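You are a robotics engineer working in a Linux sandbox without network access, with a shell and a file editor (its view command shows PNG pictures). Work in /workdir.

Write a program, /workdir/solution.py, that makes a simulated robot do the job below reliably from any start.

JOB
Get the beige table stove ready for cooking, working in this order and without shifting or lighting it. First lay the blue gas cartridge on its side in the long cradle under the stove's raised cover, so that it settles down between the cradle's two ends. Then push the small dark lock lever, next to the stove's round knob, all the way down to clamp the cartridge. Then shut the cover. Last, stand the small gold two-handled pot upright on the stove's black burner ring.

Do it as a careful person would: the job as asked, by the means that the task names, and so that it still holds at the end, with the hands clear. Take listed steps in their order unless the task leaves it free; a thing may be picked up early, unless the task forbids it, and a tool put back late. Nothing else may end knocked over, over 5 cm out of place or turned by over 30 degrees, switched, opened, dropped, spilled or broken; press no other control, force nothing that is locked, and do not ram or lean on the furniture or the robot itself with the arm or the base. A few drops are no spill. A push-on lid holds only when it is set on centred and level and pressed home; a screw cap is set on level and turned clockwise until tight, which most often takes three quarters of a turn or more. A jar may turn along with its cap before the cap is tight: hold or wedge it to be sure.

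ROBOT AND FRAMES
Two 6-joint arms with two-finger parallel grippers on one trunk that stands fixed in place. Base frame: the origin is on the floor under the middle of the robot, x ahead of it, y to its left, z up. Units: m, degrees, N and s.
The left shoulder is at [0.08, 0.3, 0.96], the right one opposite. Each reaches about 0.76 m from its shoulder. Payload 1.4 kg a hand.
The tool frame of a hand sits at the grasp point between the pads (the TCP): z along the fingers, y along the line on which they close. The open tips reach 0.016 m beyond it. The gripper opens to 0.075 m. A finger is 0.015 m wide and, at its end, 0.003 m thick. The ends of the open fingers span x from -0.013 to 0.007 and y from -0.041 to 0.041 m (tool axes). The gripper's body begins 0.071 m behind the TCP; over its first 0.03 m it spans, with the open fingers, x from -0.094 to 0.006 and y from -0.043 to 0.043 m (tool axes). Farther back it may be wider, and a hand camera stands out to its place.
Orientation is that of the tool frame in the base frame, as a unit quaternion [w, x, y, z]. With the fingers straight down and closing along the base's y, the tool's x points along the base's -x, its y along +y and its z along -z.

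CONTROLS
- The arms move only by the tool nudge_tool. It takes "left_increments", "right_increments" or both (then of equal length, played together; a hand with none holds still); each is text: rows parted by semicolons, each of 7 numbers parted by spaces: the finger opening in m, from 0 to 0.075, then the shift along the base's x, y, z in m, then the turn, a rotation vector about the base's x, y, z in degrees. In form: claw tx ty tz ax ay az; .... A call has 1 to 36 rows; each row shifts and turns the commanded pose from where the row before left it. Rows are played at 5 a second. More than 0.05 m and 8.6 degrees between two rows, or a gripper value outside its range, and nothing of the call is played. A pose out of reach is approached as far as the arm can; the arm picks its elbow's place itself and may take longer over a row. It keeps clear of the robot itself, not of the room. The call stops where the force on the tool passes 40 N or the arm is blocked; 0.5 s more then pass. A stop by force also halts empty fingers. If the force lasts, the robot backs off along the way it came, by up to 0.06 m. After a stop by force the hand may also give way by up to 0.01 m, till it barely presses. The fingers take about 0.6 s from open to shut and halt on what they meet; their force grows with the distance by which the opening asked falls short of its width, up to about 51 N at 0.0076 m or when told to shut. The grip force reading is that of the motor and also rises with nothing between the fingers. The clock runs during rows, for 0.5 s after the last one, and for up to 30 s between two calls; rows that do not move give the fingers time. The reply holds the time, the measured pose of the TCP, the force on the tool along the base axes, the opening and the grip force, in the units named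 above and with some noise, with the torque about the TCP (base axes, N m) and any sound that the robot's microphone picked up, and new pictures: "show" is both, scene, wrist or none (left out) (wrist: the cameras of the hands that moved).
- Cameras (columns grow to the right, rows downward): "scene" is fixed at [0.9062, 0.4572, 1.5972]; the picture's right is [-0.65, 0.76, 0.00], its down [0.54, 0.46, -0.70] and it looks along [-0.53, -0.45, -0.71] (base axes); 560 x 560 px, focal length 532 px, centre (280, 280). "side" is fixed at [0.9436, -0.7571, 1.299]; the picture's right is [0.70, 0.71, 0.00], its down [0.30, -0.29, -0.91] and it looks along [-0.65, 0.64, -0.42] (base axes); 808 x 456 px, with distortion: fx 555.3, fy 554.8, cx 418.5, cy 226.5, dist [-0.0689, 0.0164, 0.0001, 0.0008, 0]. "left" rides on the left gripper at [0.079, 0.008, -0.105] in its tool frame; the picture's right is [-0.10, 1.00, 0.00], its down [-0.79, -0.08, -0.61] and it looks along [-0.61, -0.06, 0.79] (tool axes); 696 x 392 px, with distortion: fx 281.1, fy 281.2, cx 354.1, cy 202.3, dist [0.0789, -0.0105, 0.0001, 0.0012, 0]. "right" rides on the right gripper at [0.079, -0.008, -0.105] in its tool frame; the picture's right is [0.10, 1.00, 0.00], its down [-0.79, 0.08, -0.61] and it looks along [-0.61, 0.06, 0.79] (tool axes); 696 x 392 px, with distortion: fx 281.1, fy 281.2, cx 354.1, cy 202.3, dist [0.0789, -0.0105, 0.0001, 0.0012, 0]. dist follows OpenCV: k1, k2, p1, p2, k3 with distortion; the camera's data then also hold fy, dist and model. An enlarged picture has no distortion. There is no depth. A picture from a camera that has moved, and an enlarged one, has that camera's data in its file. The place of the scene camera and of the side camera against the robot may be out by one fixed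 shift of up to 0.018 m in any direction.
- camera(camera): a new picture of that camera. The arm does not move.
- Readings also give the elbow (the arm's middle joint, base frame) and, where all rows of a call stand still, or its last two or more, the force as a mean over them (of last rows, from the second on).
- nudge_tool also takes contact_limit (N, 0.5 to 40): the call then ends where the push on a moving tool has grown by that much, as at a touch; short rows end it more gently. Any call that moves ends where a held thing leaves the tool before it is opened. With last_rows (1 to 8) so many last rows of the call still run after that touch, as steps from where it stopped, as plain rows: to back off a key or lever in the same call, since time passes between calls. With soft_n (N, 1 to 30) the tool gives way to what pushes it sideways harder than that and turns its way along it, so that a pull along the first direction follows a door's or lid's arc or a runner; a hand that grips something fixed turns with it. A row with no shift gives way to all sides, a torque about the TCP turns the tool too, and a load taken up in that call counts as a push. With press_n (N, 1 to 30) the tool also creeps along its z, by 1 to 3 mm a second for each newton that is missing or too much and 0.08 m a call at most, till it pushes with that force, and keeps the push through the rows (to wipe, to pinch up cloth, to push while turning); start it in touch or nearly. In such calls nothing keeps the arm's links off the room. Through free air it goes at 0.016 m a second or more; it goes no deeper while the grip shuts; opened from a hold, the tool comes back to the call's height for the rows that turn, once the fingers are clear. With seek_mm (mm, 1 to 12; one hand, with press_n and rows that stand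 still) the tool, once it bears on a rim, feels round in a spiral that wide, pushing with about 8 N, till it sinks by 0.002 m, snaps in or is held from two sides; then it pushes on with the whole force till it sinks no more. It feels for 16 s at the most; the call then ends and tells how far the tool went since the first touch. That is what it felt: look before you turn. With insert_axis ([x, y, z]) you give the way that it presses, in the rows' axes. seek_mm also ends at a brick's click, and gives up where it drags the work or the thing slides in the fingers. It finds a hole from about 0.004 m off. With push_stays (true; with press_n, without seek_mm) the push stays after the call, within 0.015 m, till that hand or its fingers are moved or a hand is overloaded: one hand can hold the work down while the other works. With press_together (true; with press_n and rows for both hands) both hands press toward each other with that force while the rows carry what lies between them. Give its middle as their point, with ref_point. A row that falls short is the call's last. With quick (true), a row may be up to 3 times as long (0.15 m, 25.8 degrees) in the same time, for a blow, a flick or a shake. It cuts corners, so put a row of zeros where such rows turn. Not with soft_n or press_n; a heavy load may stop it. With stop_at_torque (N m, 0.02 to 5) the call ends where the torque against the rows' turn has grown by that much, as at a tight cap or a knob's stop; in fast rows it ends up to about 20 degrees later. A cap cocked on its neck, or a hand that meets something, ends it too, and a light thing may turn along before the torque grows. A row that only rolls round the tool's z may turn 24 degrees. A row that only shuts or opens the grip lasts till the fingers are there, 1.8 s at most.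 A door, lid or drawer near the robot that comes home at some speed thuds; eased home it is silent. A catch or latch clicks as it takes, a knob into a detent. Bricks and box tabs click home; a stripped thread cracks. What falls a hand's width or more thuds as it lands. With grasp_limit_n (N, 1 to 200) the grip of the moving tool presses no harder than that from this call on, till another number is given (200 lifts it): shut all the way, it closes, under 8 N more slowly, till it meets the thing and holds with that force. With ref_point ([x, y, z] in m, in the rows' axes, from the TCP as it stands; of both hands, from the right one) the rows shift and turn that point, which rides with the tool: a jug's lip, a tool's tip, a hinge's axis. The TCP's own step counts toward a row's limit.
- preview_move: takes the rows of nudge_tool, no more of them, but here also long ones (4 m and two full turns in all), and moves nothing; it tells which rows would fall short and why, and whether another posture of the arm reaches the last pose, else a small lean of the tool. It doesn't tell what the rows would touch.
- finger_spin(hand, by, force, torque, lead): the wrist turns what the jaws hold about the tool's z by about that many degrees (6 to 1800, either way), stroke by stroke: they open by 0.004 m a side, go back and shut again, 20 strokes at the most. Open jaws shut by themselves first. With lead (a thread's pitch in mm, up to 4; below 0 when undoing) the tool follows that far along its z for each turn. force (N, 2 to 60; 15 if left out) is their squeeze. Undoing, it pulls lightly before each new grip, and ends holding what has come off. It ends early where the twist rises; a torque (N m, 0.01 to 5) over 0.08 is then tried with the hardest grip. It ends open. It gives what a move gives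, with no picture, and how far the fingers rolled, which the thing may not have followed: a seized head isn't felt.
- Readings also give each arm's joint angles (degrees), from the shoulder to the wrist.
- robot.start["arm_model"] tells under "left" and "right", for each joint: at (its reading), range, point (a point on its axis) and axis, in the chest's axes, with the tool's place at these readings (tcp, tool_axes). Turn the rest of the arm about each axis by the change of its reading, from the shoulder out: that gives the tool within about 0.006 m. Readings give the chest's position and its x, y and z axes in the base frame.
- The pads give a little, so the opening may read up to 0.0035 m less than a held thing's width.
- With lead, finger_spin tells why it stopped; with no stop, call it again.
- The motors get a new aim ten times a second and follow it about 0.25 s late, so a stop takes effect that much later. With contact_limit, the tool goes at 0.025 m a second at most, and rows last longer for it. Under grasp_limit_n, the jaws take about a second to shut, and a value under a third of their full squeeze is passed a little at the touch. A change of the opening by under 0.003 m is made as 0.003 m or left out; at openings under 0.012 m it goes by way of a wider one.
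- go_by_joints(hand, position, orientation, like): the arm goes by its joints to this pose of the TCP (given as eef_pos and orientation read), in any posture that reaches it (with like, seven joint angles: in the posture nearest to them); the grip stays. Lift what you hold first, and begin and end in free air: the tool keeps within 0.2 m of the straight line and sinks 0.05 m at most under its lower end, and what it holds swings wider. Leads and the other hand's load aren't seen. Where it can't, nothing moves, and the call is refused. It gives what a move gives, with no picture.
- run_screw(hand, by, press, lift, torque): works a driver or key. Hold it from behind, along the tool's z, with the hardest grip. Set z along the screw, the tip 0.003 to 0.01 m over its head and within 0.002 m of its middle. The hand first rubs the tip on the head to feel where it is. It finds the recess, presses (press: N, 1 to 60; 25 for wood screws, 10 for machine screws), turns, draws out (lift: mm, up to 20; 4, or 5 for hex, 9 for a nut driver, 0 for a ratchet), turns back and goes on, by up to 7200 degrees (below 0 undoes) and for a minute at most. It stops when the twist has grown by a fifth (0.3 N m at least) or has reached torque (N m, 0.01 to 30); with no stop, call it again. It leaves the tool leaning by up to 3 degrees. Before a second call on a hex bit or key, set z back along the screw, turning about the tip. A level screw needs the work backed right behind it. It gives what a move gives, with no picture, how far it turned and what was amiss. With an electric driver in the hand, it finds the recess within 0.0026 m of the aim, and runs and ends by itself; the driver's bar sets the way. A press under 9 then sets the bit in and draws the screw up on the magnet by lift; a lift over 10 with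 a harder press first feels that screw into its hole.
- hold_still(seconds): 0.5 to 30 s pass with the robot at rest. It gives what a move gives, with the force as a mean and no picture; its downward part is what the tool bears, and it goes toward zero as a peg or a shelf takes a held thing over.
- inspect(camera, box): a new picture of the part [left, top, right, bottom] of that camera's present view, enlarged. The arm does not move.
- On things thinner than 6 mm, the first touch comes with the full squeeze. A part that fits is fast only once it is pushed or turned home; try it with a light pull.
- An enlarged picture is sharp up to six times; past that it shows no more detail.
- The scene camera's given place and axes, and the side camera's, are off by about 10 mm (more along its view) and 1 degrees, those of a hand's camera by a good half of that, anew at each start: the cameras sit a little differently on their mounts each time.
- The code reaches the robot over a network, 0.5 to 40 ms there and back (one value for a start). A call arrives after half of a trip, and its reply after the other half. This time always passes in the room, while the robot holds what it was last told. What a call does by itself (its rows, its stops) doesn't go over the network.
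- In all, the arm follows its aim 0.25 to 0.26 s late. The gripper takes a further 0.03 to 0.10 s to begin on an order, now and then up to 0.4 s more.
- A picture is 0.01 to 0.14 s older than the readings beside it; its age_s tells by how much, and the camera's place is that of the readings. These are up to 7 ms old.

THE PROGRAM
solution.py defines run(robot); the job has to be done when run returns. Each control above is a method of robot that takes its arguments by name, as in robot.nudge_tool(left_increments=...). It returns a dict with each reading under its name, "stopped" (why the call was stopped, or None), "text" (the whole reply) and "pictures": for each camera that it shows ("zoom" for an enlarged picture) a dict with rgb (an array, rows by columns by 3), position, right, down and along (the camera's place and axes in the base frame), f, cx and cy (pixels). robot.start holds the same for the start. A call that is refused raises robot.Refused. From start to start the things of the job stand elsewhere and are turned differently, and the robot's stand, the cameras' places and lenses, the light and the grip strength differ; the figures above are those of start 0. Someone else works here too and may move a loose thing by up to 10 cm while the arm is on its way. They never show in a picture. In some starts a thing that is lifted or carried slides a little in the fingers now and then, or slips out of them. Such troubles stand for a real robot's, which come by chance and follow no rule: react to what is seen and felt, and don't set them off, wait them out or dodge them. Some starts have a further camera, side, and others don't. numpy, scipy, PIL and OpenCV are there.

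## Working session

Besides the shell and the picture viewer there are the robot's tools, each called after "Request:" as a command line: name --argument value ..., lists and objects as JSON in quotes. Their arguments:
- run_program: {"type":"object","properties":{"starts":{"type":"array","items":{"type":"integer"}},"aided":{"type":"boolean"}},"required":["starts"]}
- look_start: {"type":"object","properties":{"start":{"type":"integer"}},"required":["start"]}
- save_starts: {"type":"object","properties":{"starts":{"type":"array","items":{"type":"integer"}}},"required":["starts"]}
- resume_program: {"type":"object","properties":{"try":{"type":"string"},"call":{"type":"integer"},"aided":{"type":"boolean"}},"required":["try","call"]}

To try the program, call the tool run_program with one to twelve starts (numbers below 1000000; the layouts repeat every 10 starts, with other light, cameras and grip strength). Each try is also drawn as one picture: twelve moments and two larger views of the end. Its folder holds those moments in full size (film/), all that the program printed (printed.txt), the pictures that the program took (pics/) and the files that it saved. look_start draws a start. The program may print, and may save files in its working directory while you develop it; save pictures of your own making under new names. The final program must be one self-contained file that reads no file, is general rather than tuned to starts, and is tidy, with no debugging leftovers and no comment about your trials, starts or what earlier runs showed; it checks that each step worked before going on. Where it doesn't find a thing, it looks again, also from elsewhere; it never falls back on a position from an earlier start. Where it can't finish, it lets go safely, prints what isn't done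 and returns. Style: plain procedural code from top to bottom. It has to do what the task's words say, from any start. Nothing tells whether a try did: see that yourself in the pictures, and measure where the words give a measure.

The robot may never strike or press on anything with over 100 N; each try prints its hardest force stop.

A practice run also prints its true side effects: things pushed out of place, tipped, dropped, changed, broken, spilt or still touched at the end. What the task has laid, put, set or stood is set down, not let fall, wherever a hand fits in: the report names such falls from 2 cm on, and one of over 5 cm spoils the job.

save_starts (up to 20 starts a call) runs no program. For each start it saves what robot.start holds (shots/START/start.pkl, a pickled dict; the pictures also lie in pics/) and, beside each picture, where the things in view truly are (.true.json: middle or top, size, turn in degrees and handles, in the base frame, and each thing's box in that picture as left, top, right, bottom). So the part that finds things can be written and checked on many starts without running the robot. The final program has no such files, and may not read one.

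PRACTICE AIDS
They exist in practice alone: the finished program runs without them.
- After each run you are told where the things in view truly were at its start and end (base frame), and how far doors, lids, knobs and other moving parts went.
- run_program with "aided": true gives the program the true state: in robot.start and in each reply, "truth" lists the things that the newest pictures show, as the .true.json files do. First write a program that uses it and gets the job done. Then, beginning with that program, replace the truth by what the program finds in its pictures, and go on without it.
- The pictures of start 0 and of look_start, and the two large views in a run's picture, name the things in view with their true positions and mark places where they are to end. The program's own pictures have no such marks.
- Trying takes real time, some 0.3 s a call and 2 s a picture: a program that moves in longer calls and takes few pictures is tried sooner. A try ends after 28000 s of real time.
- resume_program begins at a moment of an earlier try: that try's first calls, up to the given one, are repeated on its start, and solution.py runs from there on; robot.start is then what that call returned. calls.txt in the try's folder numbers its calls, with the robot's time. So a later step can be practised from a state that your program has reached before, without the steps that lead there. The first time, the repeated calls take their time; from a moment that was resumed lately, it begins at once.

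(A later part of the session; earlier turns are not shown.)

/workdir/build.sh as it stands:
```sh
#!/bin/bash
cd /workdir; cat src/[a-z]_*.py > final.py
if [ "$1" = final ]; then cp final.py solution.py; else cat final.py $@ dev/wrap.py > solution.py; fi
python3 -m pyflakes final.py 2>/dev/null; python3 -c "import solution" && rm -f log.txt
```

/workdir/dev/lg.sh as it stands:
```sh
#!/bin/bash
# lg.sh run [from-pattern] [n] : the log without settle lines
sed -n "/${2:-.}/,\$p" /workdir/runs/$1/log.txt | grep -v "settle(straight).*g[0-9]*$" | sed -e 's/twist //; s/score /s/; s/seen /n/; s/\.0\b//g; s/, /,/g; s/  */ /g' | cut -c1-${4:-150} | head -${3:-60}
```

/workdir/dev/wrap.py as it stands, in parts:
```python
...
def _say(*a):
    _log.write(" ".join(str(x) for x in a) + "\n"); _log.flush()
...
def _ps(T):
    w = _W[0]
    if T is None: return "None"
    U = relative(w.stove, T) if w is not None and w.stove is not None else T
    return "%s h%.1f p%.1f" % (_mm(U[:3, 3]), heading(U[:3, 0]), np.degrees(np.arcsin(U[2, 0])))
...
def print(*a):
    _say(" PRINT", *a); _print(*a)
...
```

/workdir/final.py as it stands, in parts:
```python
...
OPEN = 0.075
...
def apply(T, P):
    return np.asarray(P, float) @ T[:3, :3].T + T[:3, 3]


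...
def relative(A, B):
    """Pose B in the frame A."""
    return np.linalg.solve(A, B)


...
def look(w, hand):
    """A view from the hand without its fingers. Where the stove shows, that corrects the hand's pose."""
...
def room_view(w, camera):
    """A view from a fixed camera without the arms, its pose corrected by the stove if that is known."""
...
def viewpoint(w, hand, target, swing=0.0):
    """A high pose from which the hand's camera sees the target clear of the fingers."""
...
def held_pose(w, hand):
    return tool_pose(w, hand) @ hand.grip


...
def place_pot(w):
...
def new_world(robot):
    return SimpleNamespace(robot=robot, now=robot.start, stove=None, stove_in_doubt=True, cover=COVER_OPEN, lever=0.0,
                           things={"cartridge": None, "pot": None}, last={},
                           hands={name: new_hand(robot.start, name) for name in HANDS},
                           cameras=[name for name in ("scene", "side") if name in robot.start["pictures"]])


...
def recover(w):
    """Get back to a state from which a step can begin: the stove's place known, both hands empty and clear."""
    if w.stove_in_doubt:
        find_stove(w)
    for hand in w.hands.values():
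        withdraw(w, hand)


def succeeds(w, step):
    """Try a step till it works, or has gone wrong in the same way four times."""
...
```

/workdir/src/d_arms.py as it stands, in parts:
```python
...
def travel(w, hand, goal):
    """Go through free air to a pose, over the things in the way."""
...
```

Request:
run_program --starts '[50,51,52,53,54,55,56,57,58,59]'

```text
start 50: the program ran to its end; ended at 320 s after 174 calls; force stops 0; side effects: none; picture: runs/022_start50/film.png
truly, at the start (base frame, m): gas cartridge middle [0.541, -0.336, 0.813], turned 86.0 degrees; cartridge bay top [0.533, -0.115, 0.796], turned -90.0 degrees; cartridge lock lever middle [0.375, -0.084, 0.834], slid to 0.0 (shut 0.0, open 0.028); cartridge cover middle [0.522, -0.203, 0.891], turned to 115.0 degrees (shut 0.0, open 115.0); small pot middle [0.465, 0.363, 0.818], turned -13.0 degrees; table stove ring top [0.522, 0.05, 0.895], turned -90.0 degrees; floor fan vanes middle [0.112, -0.736, 0.99], turned to 0.0 degrees (shut 0.0, open 180.0); table stove middle [0.522, 0.002, 0.837], turned -90.0 degrees; steel rice bowl middle [0.695, 0.435, 0.808], turned -90.0 degrees; rice measure middle [0.69, 0.57, 0.815], turned -90.0 degrees; table stove gas inlet middle [0.426, -0.115, 0.829], slid to -0.0 (shut 0.0, open 0.009); table stove knob middle [0.378, -0.13, 0.822], turned to 0.0 degrees (shut 0.0, open 150.0); rice cooker cook key middle [0.797, 0.48, 0.842], slid to -0.0 (shut 0.0, open 0.002)
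truly, at the end (base frame, m): gas cartridge middle [0.52, -0.115, 0.829], turned -90.0 degrees; cartridge bay top [0.533, -0.115, 0.796], turned -90.0 degrees; cartridge lock lever middle [0.375, -0.084, 0.806], slid to 0.0277 (shut 0.0, open 0.028); cartridge cover middle [0.522, -0.122, 0.87], turned to -0.0 degrees (shut 0.0, open 115.0); small pot middle [0.518, 0.048, 0.933], turned 20.0 degrees; table stove ring top [0.522, 0.05, 0.895], turned -90.0 degrees; table stove knob middle [0.378, -0.13, 0.822], turned to 0.0 degrees (shut 0.0, open 150.0); table stove gas inlet middle [0.422, -0.115, 0.829], slid to 0.0037 (shut 0.0, open 0.009); floor fan vanes middle [0.112, -0.736, 0.99], turned to 0.0 degrees (shut 0.0, open 180.0)
truly, parts that move: cartridge lock lever slides from 0 (shut) to 28 (open) mm: 0 at the start, 0 to 28 on the way, 27.7 at the end; cartridge cover turns from 0 (shut) to 115 (open) degrees: 115 at the start, -0 to 115 on the way, -0 at the end; floor fan vanes turns from 0 (shut) to 180 (open) degrees: 0 at the start, 0 to 0 on the way, 0 at the end; table stove gas inlet slides from 0 (shut) to 9 (open) mm: -0 at the start, -0 to 3.9 on the way, 3.7 at the end; table stove knob turns from 0 (shut) to 150 (open) degrees: 0 at the start, 0 to 0 on the way, 0 at the end; rice cooker cook key slides from 0 (shut) to 2 (open) mm: -0 at the start, -0 to -0 on the way, -0 at the end; cartridge clamp plate slides from 0 (shut) to 28 (open) mm: 0 at the start, 0 to 28 on the way, 27.7 at the end; rice cooker lid turns from 0 (shut) to 100 (open) degrees: -0 at the start, -0 to -0 on the way, -0 at the end
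Trouble: the pot has moved.
The stove is ready for cooking.

start 51: the program ran to its end; ended at 256 s after 133 calls; force stops 0; side effects: none; picture: runs/022_start51/film.png
truly, at the start (base frame, m): gas cartridge middle [0.452, -0.247, 0.813], turned -101.0 degrees; cartridge bay top [0.433, -0.065, 0.796], turned -90.0 degrees; cartridge lock lever middle [0.275, -0.034, 0.834], slid to 0.0 (shut 0.0, open 0.028); cartridge cover middle [0.422, -0.153, 0.891], turned to 115.0 degrees (shut 0.0, open 115.0); small pot middle [0.396, 0.389, 0.818], turned -15.0 degrees; table stove ring top [0.422, 0.1, 0.895], turned -90.0 degrees; table stove middle [0.422, 0.052, 0.837], turned -90.0 degrees; table stove gas inlet middle [0.326, -0.065, 0.829], slid to -0.0 (shut 0.0, open 0.009); lettuce leaf middle [0.64, -0.33, 0.79], turned -10.0 degrees; table stove knob middle [0.278, -0.08, 0.822], turned to 0.0 degrees (shut 0.0, open 150.0); basket middle [0.64, -0.385, 0.8], turned -90.0 degrees; steel rice bowl middle [0.595, 0.485, 0.808], turned -90.0 degrees; cartridge clamp plate middle [0.544, -0.065, 0.825], slid to 0.0 (shut 0.0, open 0.028); lettuce leaf middle [0.641, -0.435, 0.787], turned -10.0 degrees; chilli pouch middle [0.63, -0.14, 0.79], turned 0.0 degrees; kelp pouch middle [0.63, -0.14, 0.783], turned 0.0 degrees
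truly, at the end (base frame, m): gas cartridge middle [0.42, -0.068, 0.829], turned -90.0 degrees; cartridge bay top [0.433, -0.065, 0.796], turned -90.0 degrees; cartridge lock lever middle [0.275, -0.034, 0.806], slid to 0.0277 (shut 0.0, open 0.028); cartridge cover middle [0.422, -0.072, 0.87], turned to -0.0 degrees (shut 0.0, open 115.0); small pot middle [0.427, 0.097, 0.933], turned -3.0 degrees; table stove ring top [0.422, 0.1, 0.895], turned -90.0 degrees; table stove knob middle [0.278, -0.08, 0.822], turned to 0.0 degrees (shut 0.0, open 150.0); table stove middle [0.422, 0.052, 0.837], turned -90.0 degrees; table stove gas inlet middle [0.322, -0.065, 0.829], slid to 0.0036 (shut 0.0, open 0.009); floor fan vanes middle [0.012, -0.686, 0.99], turned to 0.0 degrees (shut 0.0, open 180.0); steel rice bowl middle [0.595, 0.485, 0.808], turned -90.0 degrees; cartridge clamp plate middle [0.516, -0.065, 0.825], slid to 0.0277 (shut 0.0, open 0.028); lettuce leaf middle [0.64, -0.33, 0.79], turned -10.0 degrees; basket middle [0.64, -0.385, 0.8], turned -90.0 degrees
truly, parts that move: cartridge lock lever slides from 0 (shut) to 28 (open) mm: 0 at the start, 0 to 28 on the way, 27.7 at the end; cartridge cover turns from 0 (shut) to 115 (open) degrees: 115 at the start, -0 to 115 on the way, -0 at the end; table stove gas inlet slides from 0 (shut) to 9 (open) mm: -0 at the start, -0 to 3.9 on the way, 3.6 at the end; table stove knob turns from 0 (shut) to 150 (open) degrees: 0 at the start, 0 to 0 on the way, 0 at the end; cartridge clamp plate slides from 0 (shut) to 28 (open) mm: 0 at the start, 0 to 28 on the way, 27.7 at the end; floor fan vanes turns from 0 (shut) to 180 (open) degrees: 0 at the start, 0 to 0 on the way, 0 at the end; rice cooker cook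 key slides from 0 (shut) to 2 (open) mm: -0 at the start, -0 to -0 on the way, -0 at the end; rice cooker lid turns from 0 (shut) to 100 (open) degrees: -0 at the start, -0 to -0 on the way, -0 at the end
Trouble: the cartridge has moved.
The stove is ready for cooking.

start 52: the program ran to its end; ended at 286 s after 143 calls; force stops 0; side effects: none; picture: runs/022_start52/film.png
truly, at the start (base frame, m): gas cartridge middle [0.5, -0.33, 0.813], turned 125.0 degrees; cartridge bay top [0.483, -0.115, 0.796], turned -90.0 degrees; cartridge lock lever middle [0.325, -0.084, 0.834], slid to 0.0 (shut 0.0, open 0.028); cartridge cover middle [0.472, -0.203, 0.891], turned to 115.0 degrees (shut 0.0, open 115.0); small pot middle [0.449, 0.32, 0.818], turned -116.0 degrees; table stove ring top [0.472, 0.05, 0.895], turned -90.0 degrees; table stove middle [0.472, 0.002, 0.837], turned -90.0 degrees; steel rice bowl middle [0.645, 0.435, 0.808], turned -90.0 degrees; rice measure middle [0.64, 0.57, 0.815], turned -90.0 degrees; egg middle [0.696, -0.634, 0.803], turned -4.0 degrees; lettuce leaf middle [0.691, -0.485, 0.787], turned -10.0 degrees; table stove gas inlet middle [0.376, -0.115, 0.829], slid to -0.0 (shut 0.0, open 0.009); egg middle [0.696, -0.684, 0.803], turned -4.0 degrees; egg tray middle [0.69, -0.69, 0.791], turned -90.0 degrees; basket middle [0.69, -0.435, 0.8], turned -90.0 degrees; table stove knob middle [0.328, -0.13, 0.822], turned to 0.0 degrees (shut 0.0, open 150.0)
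truly, at the end (base frame, m): gas cartridge middle [0.47, -0.113, 0.829], turned -90.0 degrees; cartridge bay top [0.483, -0.115, 0.796], turned -90.0 degrees; cartridge lock lever middle [0.325, -0.084, 0.806], slid to 0.0277 (shut 0.0, open 0.028); cartridge cover middle [0.472, -0.122, 0.87], turned to -0.0 degrees (shut 0.0, open 115.0); small pot middle [0.469, 0.05, 0.933], turned -156.0 degrees; table stove ring top [0.472, 0.05, 0.895], turned -90.0 degrees; table stove knob middle [0.329, -0.13, 0.822], turned to 0.0 degrees (shut 0.0, open 150.0); table stove gas inlet middle [0.372, -0.115, 0.829], slid to 0.0037 (shut 0.0, open 0.009); table stove middle [0.472, 0.002, 0.837], turned -90.0 degrees; cartridge clamp plate middle [0.566, -0.115, 0.825], slid to 0.0277 (shut 0.0, open 0.028)
truly, parts that move: cartridge lock lever slides from 0 (shut) to 28 (open) mm: 0 at the start, 0 to 28 on the way, 27.7 at the end; cartridge cover turns from 0 (shut) to 115 (open) degrees: 115 at the start, -0 to 115 on the way, -0 at the end; table stove gas inlet slides from 0 (shut) to 9 (open) mm: -0 at the start, -0 to 3.9 on the way, 3.7 at the end; table stove knob turns from 0 (shut) to 150 (open) degrees: 0 at the start, 0 to 0 on the way, 0 at the end; cartridge clamp plate slides from 0 (shut) to 28 (open) mm: 0 at the start, 0 to 28 on the way, 27.7 at the end; rice cooker cook key slides from 0 (shut) to 2 (open) mm: -0 at the start, -0 to -0 on the way, -0 at the end
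The stove is ready for cooking.

start 53: the program ran to its end; ended at 274 s after 140 calls; force stops 0; side effects: none; picture: runs/022_start53/film.png
truly, at the start (base frame, m): gas cartridge middle [0.525, -0.275, 0.813], turned -48.0 degrees; cartridge bay top [0.533, -0.115, 0.796], turned -90.0 degrees; cartridge lock lever middle [0.375, -0.084, 0.834], slid to 0.0 (shut 0.0, open 0.028); cartridge cover middle [0.522, -0.203, 0.891], turned to 115.0 degrees (shut 0.0, open 115.0); small pot middle [0.489, 0.442, 0.818], turned 159.0 degrees; table stove ring top [0.522, 0.05, 0.895], turned -90.0 degrees; table stove knob middle [0.378, -0.13, 0.822], turned to 0.0 degrees (shut 0.0, open 150.0); table stove gas inlet middle [0.426, -0.115, 0.829], slid to -0.0 (shut 0.0, open 0.009); table stove middle [0.522, 0.002, 0.837], turned -90.0 degrees; cartridge clamp plate middle [0.644, -0.115, 0.825], slid to 0.0 (shut 0.0, open 0.028); steel rice bowl middle [0.695, 0.435, 0.808], turned -90.0 degrees; lettuce leaf middle [0.74, -0.38, 0.79], turned -10.0 degrees; chilli pouch middle [0.73, -0.19, 0.79], turned 0.0 degrees; kelp pouch middle [0.73, -0.19, 0.783], turned 0.0 degrees; basket middle [0.74, -0.435, 0.8], turned -90.0 degrees; lettuce leaf middle [0.741, -0.485, 0.787], turned -10.0 degrees
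truly, at the end (base frame, m): gas cartridge middle [0.52, -0.115, 0.829], turned -90.0 degrees; cartridge bay top [0.533, -0.115, 0.796], turned -90.0 degrees; cartridge lock lever middle [0.375, -0.084, 0.806], slid to 0.0277 (shut 0.0, open 0.028); cartridge cover middle [0.522, -0.122, 0.87], turned to -0.0 degrees (shut 0.0, open 115.0); small pot middle [0.519, 0.049, 0.933], turned -166.0 degrees; table stove ring top [0.522, 0.05, 0.895], turned -90.0 degrees; table stove knob middle [0.379, -0.13, 0.822], turned to 0.0 degrees (shut 0.0, open 150.0); table stove gas inlet middle [0.422, -0.115, 0.829], slid to 0.0037 (shut 0.0, open 0.009); table stove middle [0.522, 0.002, 0.837], turned -90.0 degrees
truly, parts that move: cartridge lock lever slides from 0 (shut) to 28 (open) mm: 0 at the start, 0 to 28 on the way, 27.7 at the end; cartridge cover turns from 0 (shut) to 115 (open) degrees: 115 at the start, -0 to 115 on the way, -0 at the end; table stove knob turns from 0 (shut) to 150 (open) degrees: 0 at the start, 0 to 0 on the way, 0 at the end; table stove gas inlet slides from 0 (shut) to 9 (open) mm: -0 at the start, -0 to 3.9 on the way, 3.7 at the end; cartridge clamp plate slides from 0 (shut) to 28 (open) mm: 0 at the start, 0 to 28 on the way, 27.7 at the end; rice cooker cook key slides from 0 (shut) to 2 (open) mm: -0 at the start, -0 to -0 on the way, -0 at the end; rice cooker lid turns from 0 (shut) to 100 (open) degrees: -0 at the start, -0 to -0 on the way, -0 at the end
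Trouble: the cartridge has moved.
The stove is ready for cooking.

start 54: the program ran to its end; ended at 291 s after 154 calls; force stops 0; side effects: none; picture: runs/022_start54/film.png
truly, at the start (base frame, m): gas cartridge middle [0.559, -0.223, 0.813], turned 49.0 degrees; cartridge bay top [0.533, -0.065, 0.796], turned -90.0 degrees; cartridge lock lever middle [0.375, -0.034, 0.834], slid to 0.0 (shut 0.0, open 0.028); cartridge cover middle [0.522, -0.153, 0.891], turned to 115.0 degrees (shut 0.0, open 115.0); small pot middle [0.516, 0.417, 0.818], turned -3.0 degrees; table stove ring top [0.522, 0.1, 0.895], turned -90.0 degrees; table stove knob middle [0.378, -0.08, 0.822], turned to 0.0 degrees (shut 0.0, open 150.0); table stove gas inlet middle [0.426, -0.065, 0.829], slid to -0.0 (shut 0.0, open 0.009); table stove middle [0.522, 0.052, 0.837], turned -90.0 degrees; cartridge clamp plate middle [0.644, -0.065, 0.825], slid to 0.0 (shut 0.0, open 0.028); lettuce leaf middle [0.74, -0.33, 0.79], turned -10.0 degrees; steel rice bowl middle [0.695, 0.485, 0.808], turned -90.0 degrees; basket middle [0.74, -0.385, 0.8], turned -90.0 degrees; lettuce leaf middle [0.741, -0.435, 0.787], turned -10.0 degrees; chilli pouch middle [0.73, -0.14, 0.79], turned 0.0 degrees; kelp pouch middle [0.73, -0.14, 0.783], turned 0.0 degrees
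truly, at the end (base frame, m): gas cartridge middle [0.52, -0.066, 0.829], turned -90.0 degrees; cartridge bay top [0.533, -0.065, 0.796], turned -90.0 degrees; cartridge lock lever middle [0.375, -0.034, 0.806], slid to 0.0277 (shut 0.0, open 0.028); cartridge cover middle [0.522, -0.072, 0.87], turned to -0.0 degrees (shut 0.0, open 115.0); small pot middle [0.524, 0.1, 0.933], turned 0.0 degrees; table stove ring top [0.522, 0.1, 0.895], turned -90.0 degrees; table stove knob middle [0.379, -0.08, 0.822], turned to 0.0 degrees (shut 0.0, open 150.0); floor fan vanes middle [0.112, -0.686, 0.99], turned to 0.0 degrees (shut 0.0, open 180.0); table stove gas inlet middle [0.422, -0.065, 0.829], slid to 0.0037 (shut 0.0, open 0.009); table stove middle [0.522, 0.052, 0.837], turned -90.0 degrees
truly, parts that move: cartridge lock lever slides from 0 (shut) to 28 (open) mm: 0 at the start, 0 to 28 on the way, 27.7 at the end; cartridge cover turns from 0 (shut) to 115 (open) degrees: 115 at the start, -0 to 115 on the way, -0 at the end; table stove knob turns from 0 (shut) to 150 (open) degrees: 0 at the start, 0 to 0 on the way, 0 at the end; table stove gas inlet slides from 0 (shut) to 9 (open) mm: -0 at the start, -0 to 3.9 on the way, 3.7 at the end; cartridge clamp plate slides from 0 (shut) to 28 (open) mm: 0 at the start, 0 to 28 on the way, 27.7 at the end; floor fan vanes turns from 0 (shut) to 180 (open) degrees: 0 at the start, 0 to 0 on the way, 0 at the end; rice cooker cook key slides from 0 (shut) to 2 (open) mm: -0 at the start, -0 to -0 on the way, -0 at the end; rice cooker lid turns from 0 (shut) to 100 (open) degrees: -0 at the start, -0 to -0 on the way, -0 at the end
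The stove is ready for cooking.

start 55: the program ran to its end; ended at 264 s after 138 calls; force stops 0; side effects: none; picture: runs/022_start55/film.png
truly, at the start (base frame, m): gas cartridge middle [0.503, -0.29, 0.813], turned -130.0 degrees; cartridge bay top [0.533, -0.115, 0.796], turned -90.0 degrees; cartridge lock lever middle [0.375, -0.084, 0.834], slid to 0.0 (shut 0.0, open 0.028); cartridge cover middle [0.522, -0.203, 0.891], turned to 115.0 degrees (shut 0.0, open 115.0); small pot middle [0.459, 0.349, 0.818], turned 163.0 degrees; table stove ring top [0.522, 0.05, 0.895], turned -90.0 degrees; table stove middle [0.522, 0.002, 0.837], turned -90.0 degrees; steel rice bowl middle [0.695, 0.435, 0.808], turned -90.0 degrees; rice measure middle [0.69, 0.57, 0.815], turned -90.0 degrees; table stove gas inlet middle [0.426, -0.115, 0.829], slid to -0.0 (shut 0.0, open 0.009); table stove knob middle [0.378, -0.13, 0.822], turned to 0.0 degrees (shut 0.0, open 150.0); rice cooker cook key middle [0.797, 0.48, 0.842], slid to -0.0 (shut 0.0, open 0.002)
truly, at the end (base frame, m): gas cartridge middle [0.52, -0.111, 0.829], turned -90.0 degrees; cartridge bay top [0.533, -0.115, 0.796], turned -90.0 degrees; cartridge lock lever middle [0.375, -0.084, 0.806], slid to 0.0277 (shut 0.0, open 0.028); cartridge cover middle [0.522, -0.122, 0.87], turned to -0.0 degrees (shut 0.0, open 115.0); small pot middle [0.519, 0.05, 0.933], turned -162.0 degrees; table stove ring top [0.522, 0.05, 0.895], turned -90.0 degrees; table stove knob middle [0.379, -0.13, 0.822], turned to 0.0 degrees (shut 0.0, open 150.0); table stove gas inlet middle [0.422, -0.115, 0.829], slid to 0.0037 (shut 0.0, open 0.009)
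truly, parts that move: cartridge lock lever slides from 0 (shut) to 28 (open) mm: 0 at the start, 0 to 28 on the way, 27.7 at the end; cartridge cover turns from 0 (shut) to 115 (open) degrees: 115 at the start, -0 to 115 on the way, -0 at the end; table stove gas inlet slides from 0 (shut) to 9 (open) mm: -0 at the start, -0 to 3.9 on the way, 3.7 at the end; table stove knob turns from 0 (shut) to 150 (open) degrees: 0 at the start, 0 to 0 on the way, 0 at the end; rice cooker cook key slides from 0 (shut) to 2 (open) mm: -0 at the start, -0 to -0 on the way, -0 at the end; cartridge clamp plate slides from 0 (shut) to 28 (open) mm: 0 at the start, 0 to 28 on the way, 27.7 at the end
Trouble: the cartridge has moved.
The stove is ready for cooking.

start 56: the program ran to its end; ended at 370 s after 173 calls; force stops 0; side effects: none; picture: runs/022_start56/film.png
truly, at the start (base frame, m): gas cartridge middle [0.492, -0.264, 0.813], turned -102.0 degrees; cartridge bay top [0.483, -0.115, 0.796], turned -90.0 degrees; cartridge lock lever middle [0.325, -0.084, 0.834], slid to 0.0 (shut 0.0, open 0.028); cartridge cover middle [0.472, -0.203, 0.891], turned to 115.0 degrees (shut 0.0, open 115.0); small pot middle [0.44, 0.447, 0.818], turned 81.0 degrees; table stove ring top [0.472, 0.05, 0.895], turned -90.0 degrees; table stove knob middle [0.328, -0.13, 0.822], turned to 0.0 degrees (shut 0.0, open 150.0); table stove gas inlet middle [0.376, -0.115, 0.829], slid to -0.0 (shut 0.0, open 0.009); cartridge clamp plate middle [0.594, -0.115, 0.825], slid to 0.0 (shut 0.0, open 0.028); table stove middle [0.472, 0.002, 0.837], turned -90.0 degrees; steel rice bowl middle [0.645, 0.435, 0.808], turned -90.0 degrees; lettuce leaf middle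 [0.69, -0.38, 0.79], turned -10.0 degrees; chilli pouch middle [0.68, -0.19, 0.79], turned 0.0 degrees; kelp pouch middle [0.68, -0.19, 0.783], turned 0.0 degrees; basket middle [0.69, -0.435, 0.8], turned -90.0 degrees; lettuce leaf middle [0.691, -0.485, 0.787], turned -10.0 degrees
truly, at the end (base frame, m): gas cartridge middle [0.47, -0.114, 0.829], turned -90.0 degrees; cartridge lock lever middle [0.325, -0.084, 0.806], slid to 0.0277 (shut 0.0, open 0.028); cartridge cover middle [0.472, -0.122, 0.87], turned to -0.0 degrees (shut 0.0, open 115.0); small pot middle [0.468, 0.048, 0.933], turned 32.0 degrees; table stove ring top [0.472, 0.05, 0.895], turned -90.0 degrees; table stove knob middle [0.328, -0.13, 0.822], turned to 0.0 degrees (shut 0.0, open 150.0); table stove gas inlet middle [0.372, -0.115, 0.829], slid to 0.0037 (shut 0.0, open 0.009); table stove middle [0.472, 0.002, 0.837], turned -90.0 degrees; cartridge clamp plate middle [0.566, -0.115, 0.825], slid to 0.0277 (shut 0.0, open 0.028)
truly, parts that move: cartridge lock lever slides from 0 (shut) to 28 (open) mm: 0 at the start, 0 to 28 on the way, 27.7 at the end; cartridge cover turns from 0 (shut) to 115 (open) degrees: 115 at the start, -0 to 115 on the way, -0 at the end; table stove knob turns from 0 (shut) to 150 (open) degrees: 0 at the start, 0 to 0 on the way, 0 at the end; table stove gas inlet slides from 0 (shut) to 9 (open) mm: -0 at the start, -0 to 3.9 on the way, 3.7 at the end; cartridge clamp plate slides from 0 (shut) to 28 (open) mm: 0 at the start, 0 to 28 on the way, 27.7 at the end; rice cooker cook key slides from 0 (shut) to 2 (open) mm: -0 at the start, -0 to -0 on the way, -0 at the end
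Trouble: the cartridge has moved.
The stove is ready for cooking.

start 57: the program ran to its end; ended at 302 s after 160 calls; force stops 0; side effects: none; picture: runs/022_start57/film.png
truly, at the start (base frame, m): gas cartridge middle [0.471, -0.29, 0.813], turned 125.0 degrees; cartridge bay top [0.483, -0.115, 0.796], turned -90.0 degrees; cartridge lock lever middle [0.325, -0.084, 0.834], slid to 0.0 (shut 0.0, open 0.028); cartridge cover middle [0.472, -0.203, 0.891], turned to 115.0 degrees (shut 0.0, open 115.0); small pot middle [0.384, 0.359, 0.818], turned 91.0 degrees; table stove ring top [0.472, 0.05, 0.895], turned -90.0 degrees; table stove knob middle [0.328, -0.13, 0.822], turned to 0.0 degrees (shut 0.0, open 150.0); table stove gas inlet middle [0.376, -0.115, 0.829], slid to -0.0 (shut 0.0, open 0.009); cartridge clamp plate middle [0.594, -0.115, 0.825], slid to 0.0 (shut 0.0, open 0.028); table stove middle [0.472, 0.002, 0.837], turned -90.0 degrees; steel rice bowl middle [0.645, 0.435, 0.808], turned -90.0 degrees; lettuce leaf middle [0.69, -0.38, 0.79], turned -10.0 degrees; chilli pouch middle [0.68, -0.19, 0.79], turned 0.0 degrees; kelp pouch middle [0.68, -0.19, 0.783], turned 0.0 degrees; basket middle [0.69, -0.435, 0.8], turned -90.0 degrees; rice measure middle [0.64, 0.57, 0.815], turned -90.0 degrees
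truly, at the end (base frame, m): gas cartridge middle [0.47, -0.116, 0.829], turned -90.0 degrees; cartridge lock lever middle [0.325, -0.084, 0.806], slid to 0.0277 (shut 0.0, open 0.028); cartridge cover middle [0.472, -0.122, 0.87], turned to -0.0 degrees (shut 0.0, open 115.0); small pot middle [0.47, 0.055, 0.933], turned 91.0 degrees; table stove ring top [0.472, 0.05, 0.895], turned -90.0 degrees; table stove knob middle [0.328, -0.13, 0.822], turned to 0.0 degrees (shut 0.0, open 150.0); table stove gas inlet middle [0.372, -0.115, 0.829], slid to 0.0037 (shut 0.0, open 0.009); table stove middle [0.472, 0.003, 0.837], turned -90.0 degrees; floor fan vanes middle [0.062, -0.736, 0.99], turned to 0.0 degrees (shut 0.0, open 180.0); cartridge clamp plate middle [0.566, -0.115, 0.825], slid to 0.0277 (shut 0.0, open 0.028)
truly, parts that move: cartridge lock lever slides from 0 (shut) to 28 (open) mm: 0 at the start, 0 to 28 on the way, 27.7 at the end; cartridge cover turns from 0 (shut) to 115 (open) degrees: 115 at the start, -0 to 115 on the way, -0 at the end; table stove knob turns from 0 (shut) to 150 (open) degrees: 0 at the start, 0 to 0 on the way, 0 at the end; table stove gas inlet slides from 0 (shut) to 9 (open) mm: -0 at the start, -0 to 3.9 on the way, 3.7 at the end; cartridge clamp plate slides from 0 (shut) to 28 (open) mm: 0 at the start, 0 to 28 on the way, 27.7 at the end; floor fan vanes turns from 0 (shut) to 180 (open) degrees: 0 at the start, 0 to 0 on the way, 0 at the end; rice cooker cook key slides from 0 (shut) to 2 (open) mm: -0 at the start, -0 to -0 on the way, -0 at the end
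The stove is ready for cooking.

start 58: the program ran to its end; ended at 293 s after 157 calls; force stops 0; side effects: none; picture: runs/022_start58/film.png
truly, at the start (base frame, m): gas cartridge middle [0.485, -0.345, 0.813], turned -174.0 degrees; cartridge bay top [0.483, -0.115, 0.796], turned -90.0 degrees; cartridge lock lever middle [0.325, -0.084, 0.834], slid to 0.0 (shut 0.0, open 0.028); cartridge cover middle [0.472, -0.203, 0.891], turned to 115.0 degrees (shut 0.0, open 115.0); small pot middle [0.394, 0.486, 0.818], turned -81.0 degrees; table stove ring top [0.472, 0.05, 0.895], turned -90.0 degrees; table stove middle [0.472, 0.002, 0.837], turned -90.0 degrees; steel rice bowl middle [0.645, 0.435, 0.808], turned -90.0 degrees; floor fan vanes middle [0.062, -0.736, 0.99], turned to 0.0 degrees (shut 0.0, open 180.0); rice measure middle [0.64, 0.57, 0.815], turned -90.0 degrees; lettuce leaf middle [0.691, -0.485, 0.787], turned -10.0 degrees; table stove gas inlet middle [0.376, -0.115, 0.829], slid to -0.0 (shut 0.0, open 0.009); egg tray middle [0.69, -0.69, 0.791], turned -90.0 degrees; basket middle [0.69, -0.435, 0.8], turned -90.0 degrees; table stove knob middle [0.328, -0.13, 0.822], turned to 0.0 degrees (shut 0.0, open 150.0); lettuce leaf middle [0.69, -0.38, 0.79], turned -10.0 degrees
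truly, at the end (base frame, m): gas cartridge middle [0.471, -0.115, 0.829], turned -90.0 degrees; cartridge lock lever middle [0.325, -0.084, 0.806], slid to 0.0277 (shut 0.0, open 0.028); cartridge cover middle [0.472, -0.122, 0.87], turned to -0.0 degrees (shut 0.0, open 115.0); small pot middle [0.466, 0.055, 0.933], turned -83.0 degrees; table stove ring top [0.472, 0.05, 0.895], turned -90.0 degrees; table stove knob middle [0.329, -0.13, 0.822], turned to 0.0 degrees (shut 0.0, open 150.0); table stove gas inlet middle [0.372, -0.115, 0.829], slid to 0.0037 (shut 0.0, open 0.009); cartridge clamp plate middle [0.566, -0.115, 0.825], slid to 0.0277 (shut 0.0, open 0.028); table stove middle [0.472, 0.002, 0.837], turned -90.0 degrees
truly, parts that move: cartridge lock lever slides from 0 (shut) to 28 (open) mm: 0 at the start, 0 to 28 on the way, 27.7 at the end; cartridge cover turns from 0 (shut) to 115 (open) degrees: 115 at the start, -0 to 115 on the way, -0 at the end; floor fan vanes turns from 0 (shut) to 180 (open) degrees: 0 at the start, 0 to 0 on the way, 0 at the end; table stove gas inlet slides from 0 (shut) to 9 (open) mm: -0 at the start, -0 to 3.9 on the way, 3.7 at the end; table stove knob turns from 0 (shut) to 150 (open) degrees: 0 at the start, 0 to 0 on the way, 0 at the end; cartridge clamp plate slides from 0 (shut) to 28 (open) mm: 0 at the start, 0 to 28 on the way, 27.7 at the end; rice cooker cook key slides from 0 (shut) to 2 (open) mm: -0 at the start, -0 to -0 on the way, -0 at the end
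The stove is ready for cooking.

start 59: the program ran to its end; ended at 273 s after 146 calls; force stops 0; side effects: none; picture: runs/022_start59/film.png
truly, at the start (base frame, m): gas cartridge middle [0.434, -0.301, 0.813], turned -136.0 degrees; cartridge bay top [0.483, -0.115, 0.796], turned -90.0 degrees; cartridge lock lever middle [0.325, -0.084, 0.834], slid to 0.0 (shut 0.0, open 0.028); cartridge cover middle [0.472, -0.203, 0.891], turned to 115.0 degrees (shut 0.0, open 115.0); small pot middle [0.415, 0.331, 0.818], turned -147.0 degrees; table stove ring top [0.472, 0.05, 0.895], turned -90.0 degrees; table stove knob middle [0.328, -0.13, 0.822], turned to 0.0 degrees (shut 0.0, open 150.0); table stove gas inlet middle [0.376, -0.115, 0.829], slid to -0.0 (shut 0.0, open 0.009); cartridge clamp plate middle [0.594, -0.115, 0.825], slid to 0.0 (shut 0.0, open 0.028); table stove middle [0.472, 0.002, 0.837], turned -90.0 degrees; steel rice bowl middle [0.645, 0.435, 0.808], turned -90.0 degrees; lettuce leaf middle [0.69, -0.38, 0.79], turned -10.0 degrees; chilli pouch middle [0.68, -0.19, 0.79], turned 0.0 degrees; kelp pouch middle [0.68, -0.19, 0.783], turned 0.0 degrees; basket middle [0.69, -0.435, 0.8], turned -90.0 degrees; lettuce leaf middle [0.691, -0.485, 0.787], turned -10.0 degrees
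truly, at the end (base frame, m): gas cartridge middle [0.47, -0.113, 0.829], turned -90.0 degrees; cartridge bay top [0.483, -0.115, 0.796], turned -90.0 degrees; cartridge lock lever middle [0.325, -0.084, 0.806], slid to 0.0277 (shut 0.0, open 0.028); cartridge cover middle [0.472, -0.122, 0.87], turned to -0.0 degrees (shut 0.0, open 115.0); small pot middle [0.47, 0.051, 0.933], turned -149.0 degrees; table stove ring top [0.472, 0.05, 0.895], turned -90.0 degrees; table stove knob middle [0.329, -0.13, 0.822], turned to 0.0 degrees (shut 0.0, open 150.0); table stove gas inlet middle [0.372, -0.115, 0.829], slid to 0.0037 (shut 0.0, open 0.009); table stove middle [0.472, 0.002, 0.837], turned -90.0 degrees
truly, parts that move: cartridge lock lever slides from 0 (shut) to 28 (open) mm: 0 at the start, 0 to 28 on the way, 27.7 at the end; cartridge cover turns from 0 (shut) to 115 (open) degrees: 115 at the start, -0 to 115 on the way, -0 at the end; table stove knob turns from 0 (shut) to 150 (open) degrees: 0 at the start, 0 to 0 on the way, 0 at the end; table stove gas inlet slides from 0 (shut) to 9 (open) mm: -0 at the start, -0 to 3.9 on the way, 3.7 at the end; cartridge clamp plate slides from 0 (shut) to 28 (open) mm: 0 at the start, 0 to 28 on the way, 27.7 at the end; rice cooker cook key slides from 0 (shut) to 2 (open) mm: -0 at the start, -0 to -0 on the way, -0 at the end
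Trouble: the pot slipped out of the fingers.
The stove is ready for cooking.
```

```bash
cd /workdir && python3 dev/sum.py 022
```

```text
022_start50 | take, take, lever 0.028, cover 115.5, cover 0.0, follow!, <pot has moved.>, take, <The stove is ready for cooking.> | min brate 0.58 look 0.48 ollow 0.20 _grip 0.45 _ring 0.53
022_start51 | follow!, <cartridge has moved.>, take, lever 0.028, cover 114.0, cover 0.0, take, <The stove is ready for cooking.> | min brate 0.58 look 0.48 ollow 0.28 _grip 0.44 _ring 0.58
022_start52 | take, take, lever 0.028, cover 115.5, cover 0.0, take, <The stove is ready for cooking.> | min brate 0.65 look 0.48 ollow 0.54 _grip 0.47 _ring 0.59
022_start53 | follow!, <cartridge has moved.>, take, lever 0.028, cover 115.5, cover 0.0, take, <The stove is ready for cooking.> | min brate 0.69 look 0.48 ollow 0.41 _grip 0.50 _ring 0.58
022_start54 | take, take, lever 0.028, cover 115.5, cover 0.0, take, <The stove is ready for cooking.> | min brate 0.70 look 0.52 ollow 0.47 _grip 0.51 _ring 0.58
022_start55 | follow!, <cartridge has moved.>, take, lever 0.028, cover 115.5, cover 0.0, take, <The stove is ready for cooking.> | min brate 0.66 look 0.47 ollow 0.48 _grip 0.48 _ring 0.58
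022_start56 | follow!, <cartridge has moved.>, reach@67.1, rollout, rollout, take, take, lever 0.028, cover 115.5, cover 0.0, take, <The stove is ready for cooking.> | min brate 0.62 look 0.51 ollow 0.28 _grip 0.45 _ring 0.59
022_start57 | take, take, lever 0.028, cover 115.5, cover 0.0, take, <The stove is ready for cooking.> | min brate 0.68 look 0.41 ollow 0.53 _grip 0.59 _ring 0.56
022_start58 | take, take, lever 0.028, cover 115.5, cover 0.0, take, <The stove is ready for cooking.> | min brate 0.69 look 0.49 ollow 0.45 _grip 0.54 _ring 0.56
022_start59 | take, lever 0.028, cover 115.5, cover 0.0, take, STOP@207.2  the held thing left the t, <pot slipped out of the fingers.>, take, <The stove is ready for cooking.> | min brate 0.65 look 0.44 ollow 0.51 _grip 0.44 _ring 0.56
```

View /workdir/runs/022_start59/film.png

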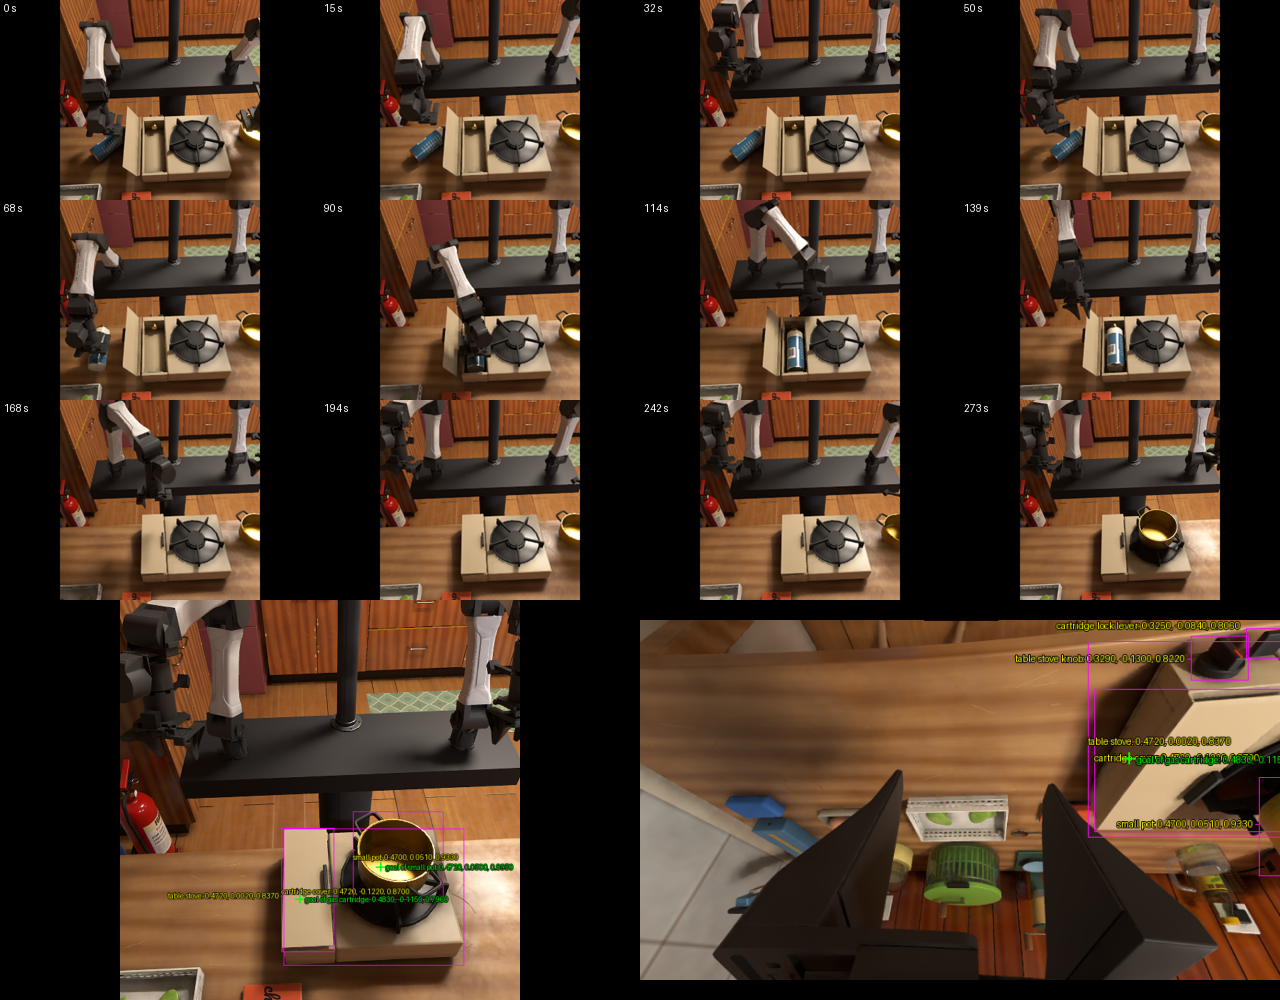

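```bash
cd /workdir && dev/lg.sh 022_start59 "cover_angle 0" 40 | grep -v "look s" | head -24; cat > dev/drop_pot2.py <<'E'

# ---- forced drop over the stove's edge (development only)
import pickle
_DROP = dict(done=False)
_play0 = play
def play(w, hand, rows, **o):
    import sys
    f = sys._getframe(1)
    names = []
    while f: names.append(f.f_code.co_name); f = f.f_back
    if hand.held == "pot" and not _DROP["done"] and "carry_over" in names and "travel" in names and np.sum(rows, 0)[2] > 0.04:
        _DROP["done"] = True
        seed = int(np.asarray(w.robot.start["pictures"]["scene"]["rgb"]).sum())
        y = np.random.default_rng(seed).uniform(0.10, 0.24)
        ys = relative(w.stove, held_pose(w, hand))[1, 3] + np.cumsum(np.array(rows)[:, 1])
        k = int(np.argmin(np.abs(ys - y))) + 1
        _play0(w, hand, rows[:k])
        _say(" PRINT forced drop at row", k, "of", len(rows), _ps(held_pose(w, hand)))
        hand.opening = 0.02
        _play0(w, hand, list(rows[k:k + 2]) + [np.zeros(6)] * 2)
        hand.opening = 0.0
        _play0(w, hand, np.zeros((3, 6)))
        return False
    return _play0(w, hand, rows, **o)
def run(robot):
    w = new_world(robot)
    succeeds(w, get_ready)
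    if not COLLECT:
        print(succeeds(w, place_pot))
        return
    for _ in range(3):
        try:
            place_pot(w)
        except Failed as t:
            print(t)
        recover(w)
        if _DROP["done"]: break
    hand = w.hands["left"]; hand.opening = OPEN
    views = [room_view(w, c) for c in w.cameras]
    for y, swing in ((0.35, 0), (0.29, -30), (0.29, 30), (0.2, 0), (0.1, 0)):
        travel(w, hand, viewpoint(w, hand, apply(w.stove, (0, y, 0)), swing))
        views.append(look(w, hand))
    pickle.dump(([{k: (v.astype(np.float16) if k == "log" else v) for k, v in view.items() if k != "kept"} for view in views], w.stove, w.last, hand), open("views.pkl", "wb"))
COLLECT = True
E
./build.sh dev/drop_pot2.py
```

```text
 = cover_angle 0
 t173.1 r park(travel) n10 d[-124.5,-258,55.2] -> [-215.6,-374.9,263.4] h170.4 p-20.5 F[4.5,0.9,4] w0.0743 g0
 t174 l park(travel) n1 d[1.6,1.1,-0.6] -> [-221.7,299.4,260.8] h-169.7 p-20.4 F[-1.5,-1.1,-1.1] w0.0751 g0
 #41 room_view s0.73 n1070 odd 1.3 [-8.6,-9.4,7.5] [0.6,-0.7,0.1] -> 
 #42 search s0.64 merit 0.75 sure 1 n286 [-66.9,339.8,-8.6] h36.5 p0.4
 t178.7 l inspect_table(travel) n1 d[-19,8.1,9.1] -> [-237.2,308.7,270] h-166.6 p-22.5 F[1.7,-1.4,1.5] w0.0751 g0
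 #44 search s0.59 merit 0.75 sure 1 n515 [-47,330.6,-8.9] h32.9 p0.3
 = plan_pot 
 t193.5 l take(travel) n7 d[134,45.7,-127.8] -> [-92,387.2,136.6] h-147.2 p-28 F[3.5,0.8,2.9] w0.0450 g0
 #46 follow s0.61 n273 odd 1.3 [-2.2,2.1,-3.6] [0.1,0.5,0.3] -> [-56.8,332.4,-3.6] h33.2 p-0.4
 = follow True
 #48 follow s0.56 n249 odd 0.5 [-0.4,-0.6,-0.3] [0.2,-0.4,0.4] -> [-57.2,331.8,-3.9] h33.6 p0.5
 = follow True
 #50 follow s0.51 n241 odd 1.4 [1.1,-0.4,2.4] [-0.6,0.5,1.8] -> [-56,331.4,-1.5] h35.4 p-0.8
 = follow True
 t205.9 l take(set_grip) n3 d[0,0,0] -> [-95.9,386.9,61.6] h-144.4 p-28.1 F[0.4,-0.1,-0.1] w0.0052 g51
 = take True
 t207.2 l place_pot(straight) n3 d[-0.2,-0.1,35.1] -> [-95.2,388.1,97.1] h-144.4 p-28.5 F[0.1,0,-1.5] w0.0000 g35 STOP stopped in row 3 (left hand): t
 PRINT Trouble: the pot slipped out of the fingers.
 t208.9 l back_off(straight) n6 d[-0.4,0.1,40.1] -> [-97.9,387.9,132.4] h-144.3 p-27.8 F[2.5,0.1,-2.7] w0.0000 g35
 t210 l back_off(straight) n3 d[2.3,0.3,39.8] -> [-93.7,387.8,171.9] h-144.5 p-28.6 F[0.7,-0.8,-2.9] w0.0000 g34
 t212 l park(travel) n6 d[-128.6,-87.6,87.2] -> [-220,301.6,263.3] h-169.2 p-20.5 F[-0.7,0.8,-1.8] w0.0000 g35
 t212.8 r park(travel) n1 d[-2.6,2.3,-2.9] -> [-219.2,-373.6,260.4] h170.4 p-20.1 F[0.9,-1.2,2.2] w0.0743 g0
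 t213.7 l inspect_table(travel) n1 d[-13.1,6.9,6.5] -> [-230.4,305.4,273.3] h-167.7 p-22.5 F[-1.4,-2.3,-1] w0.0745 g0
```

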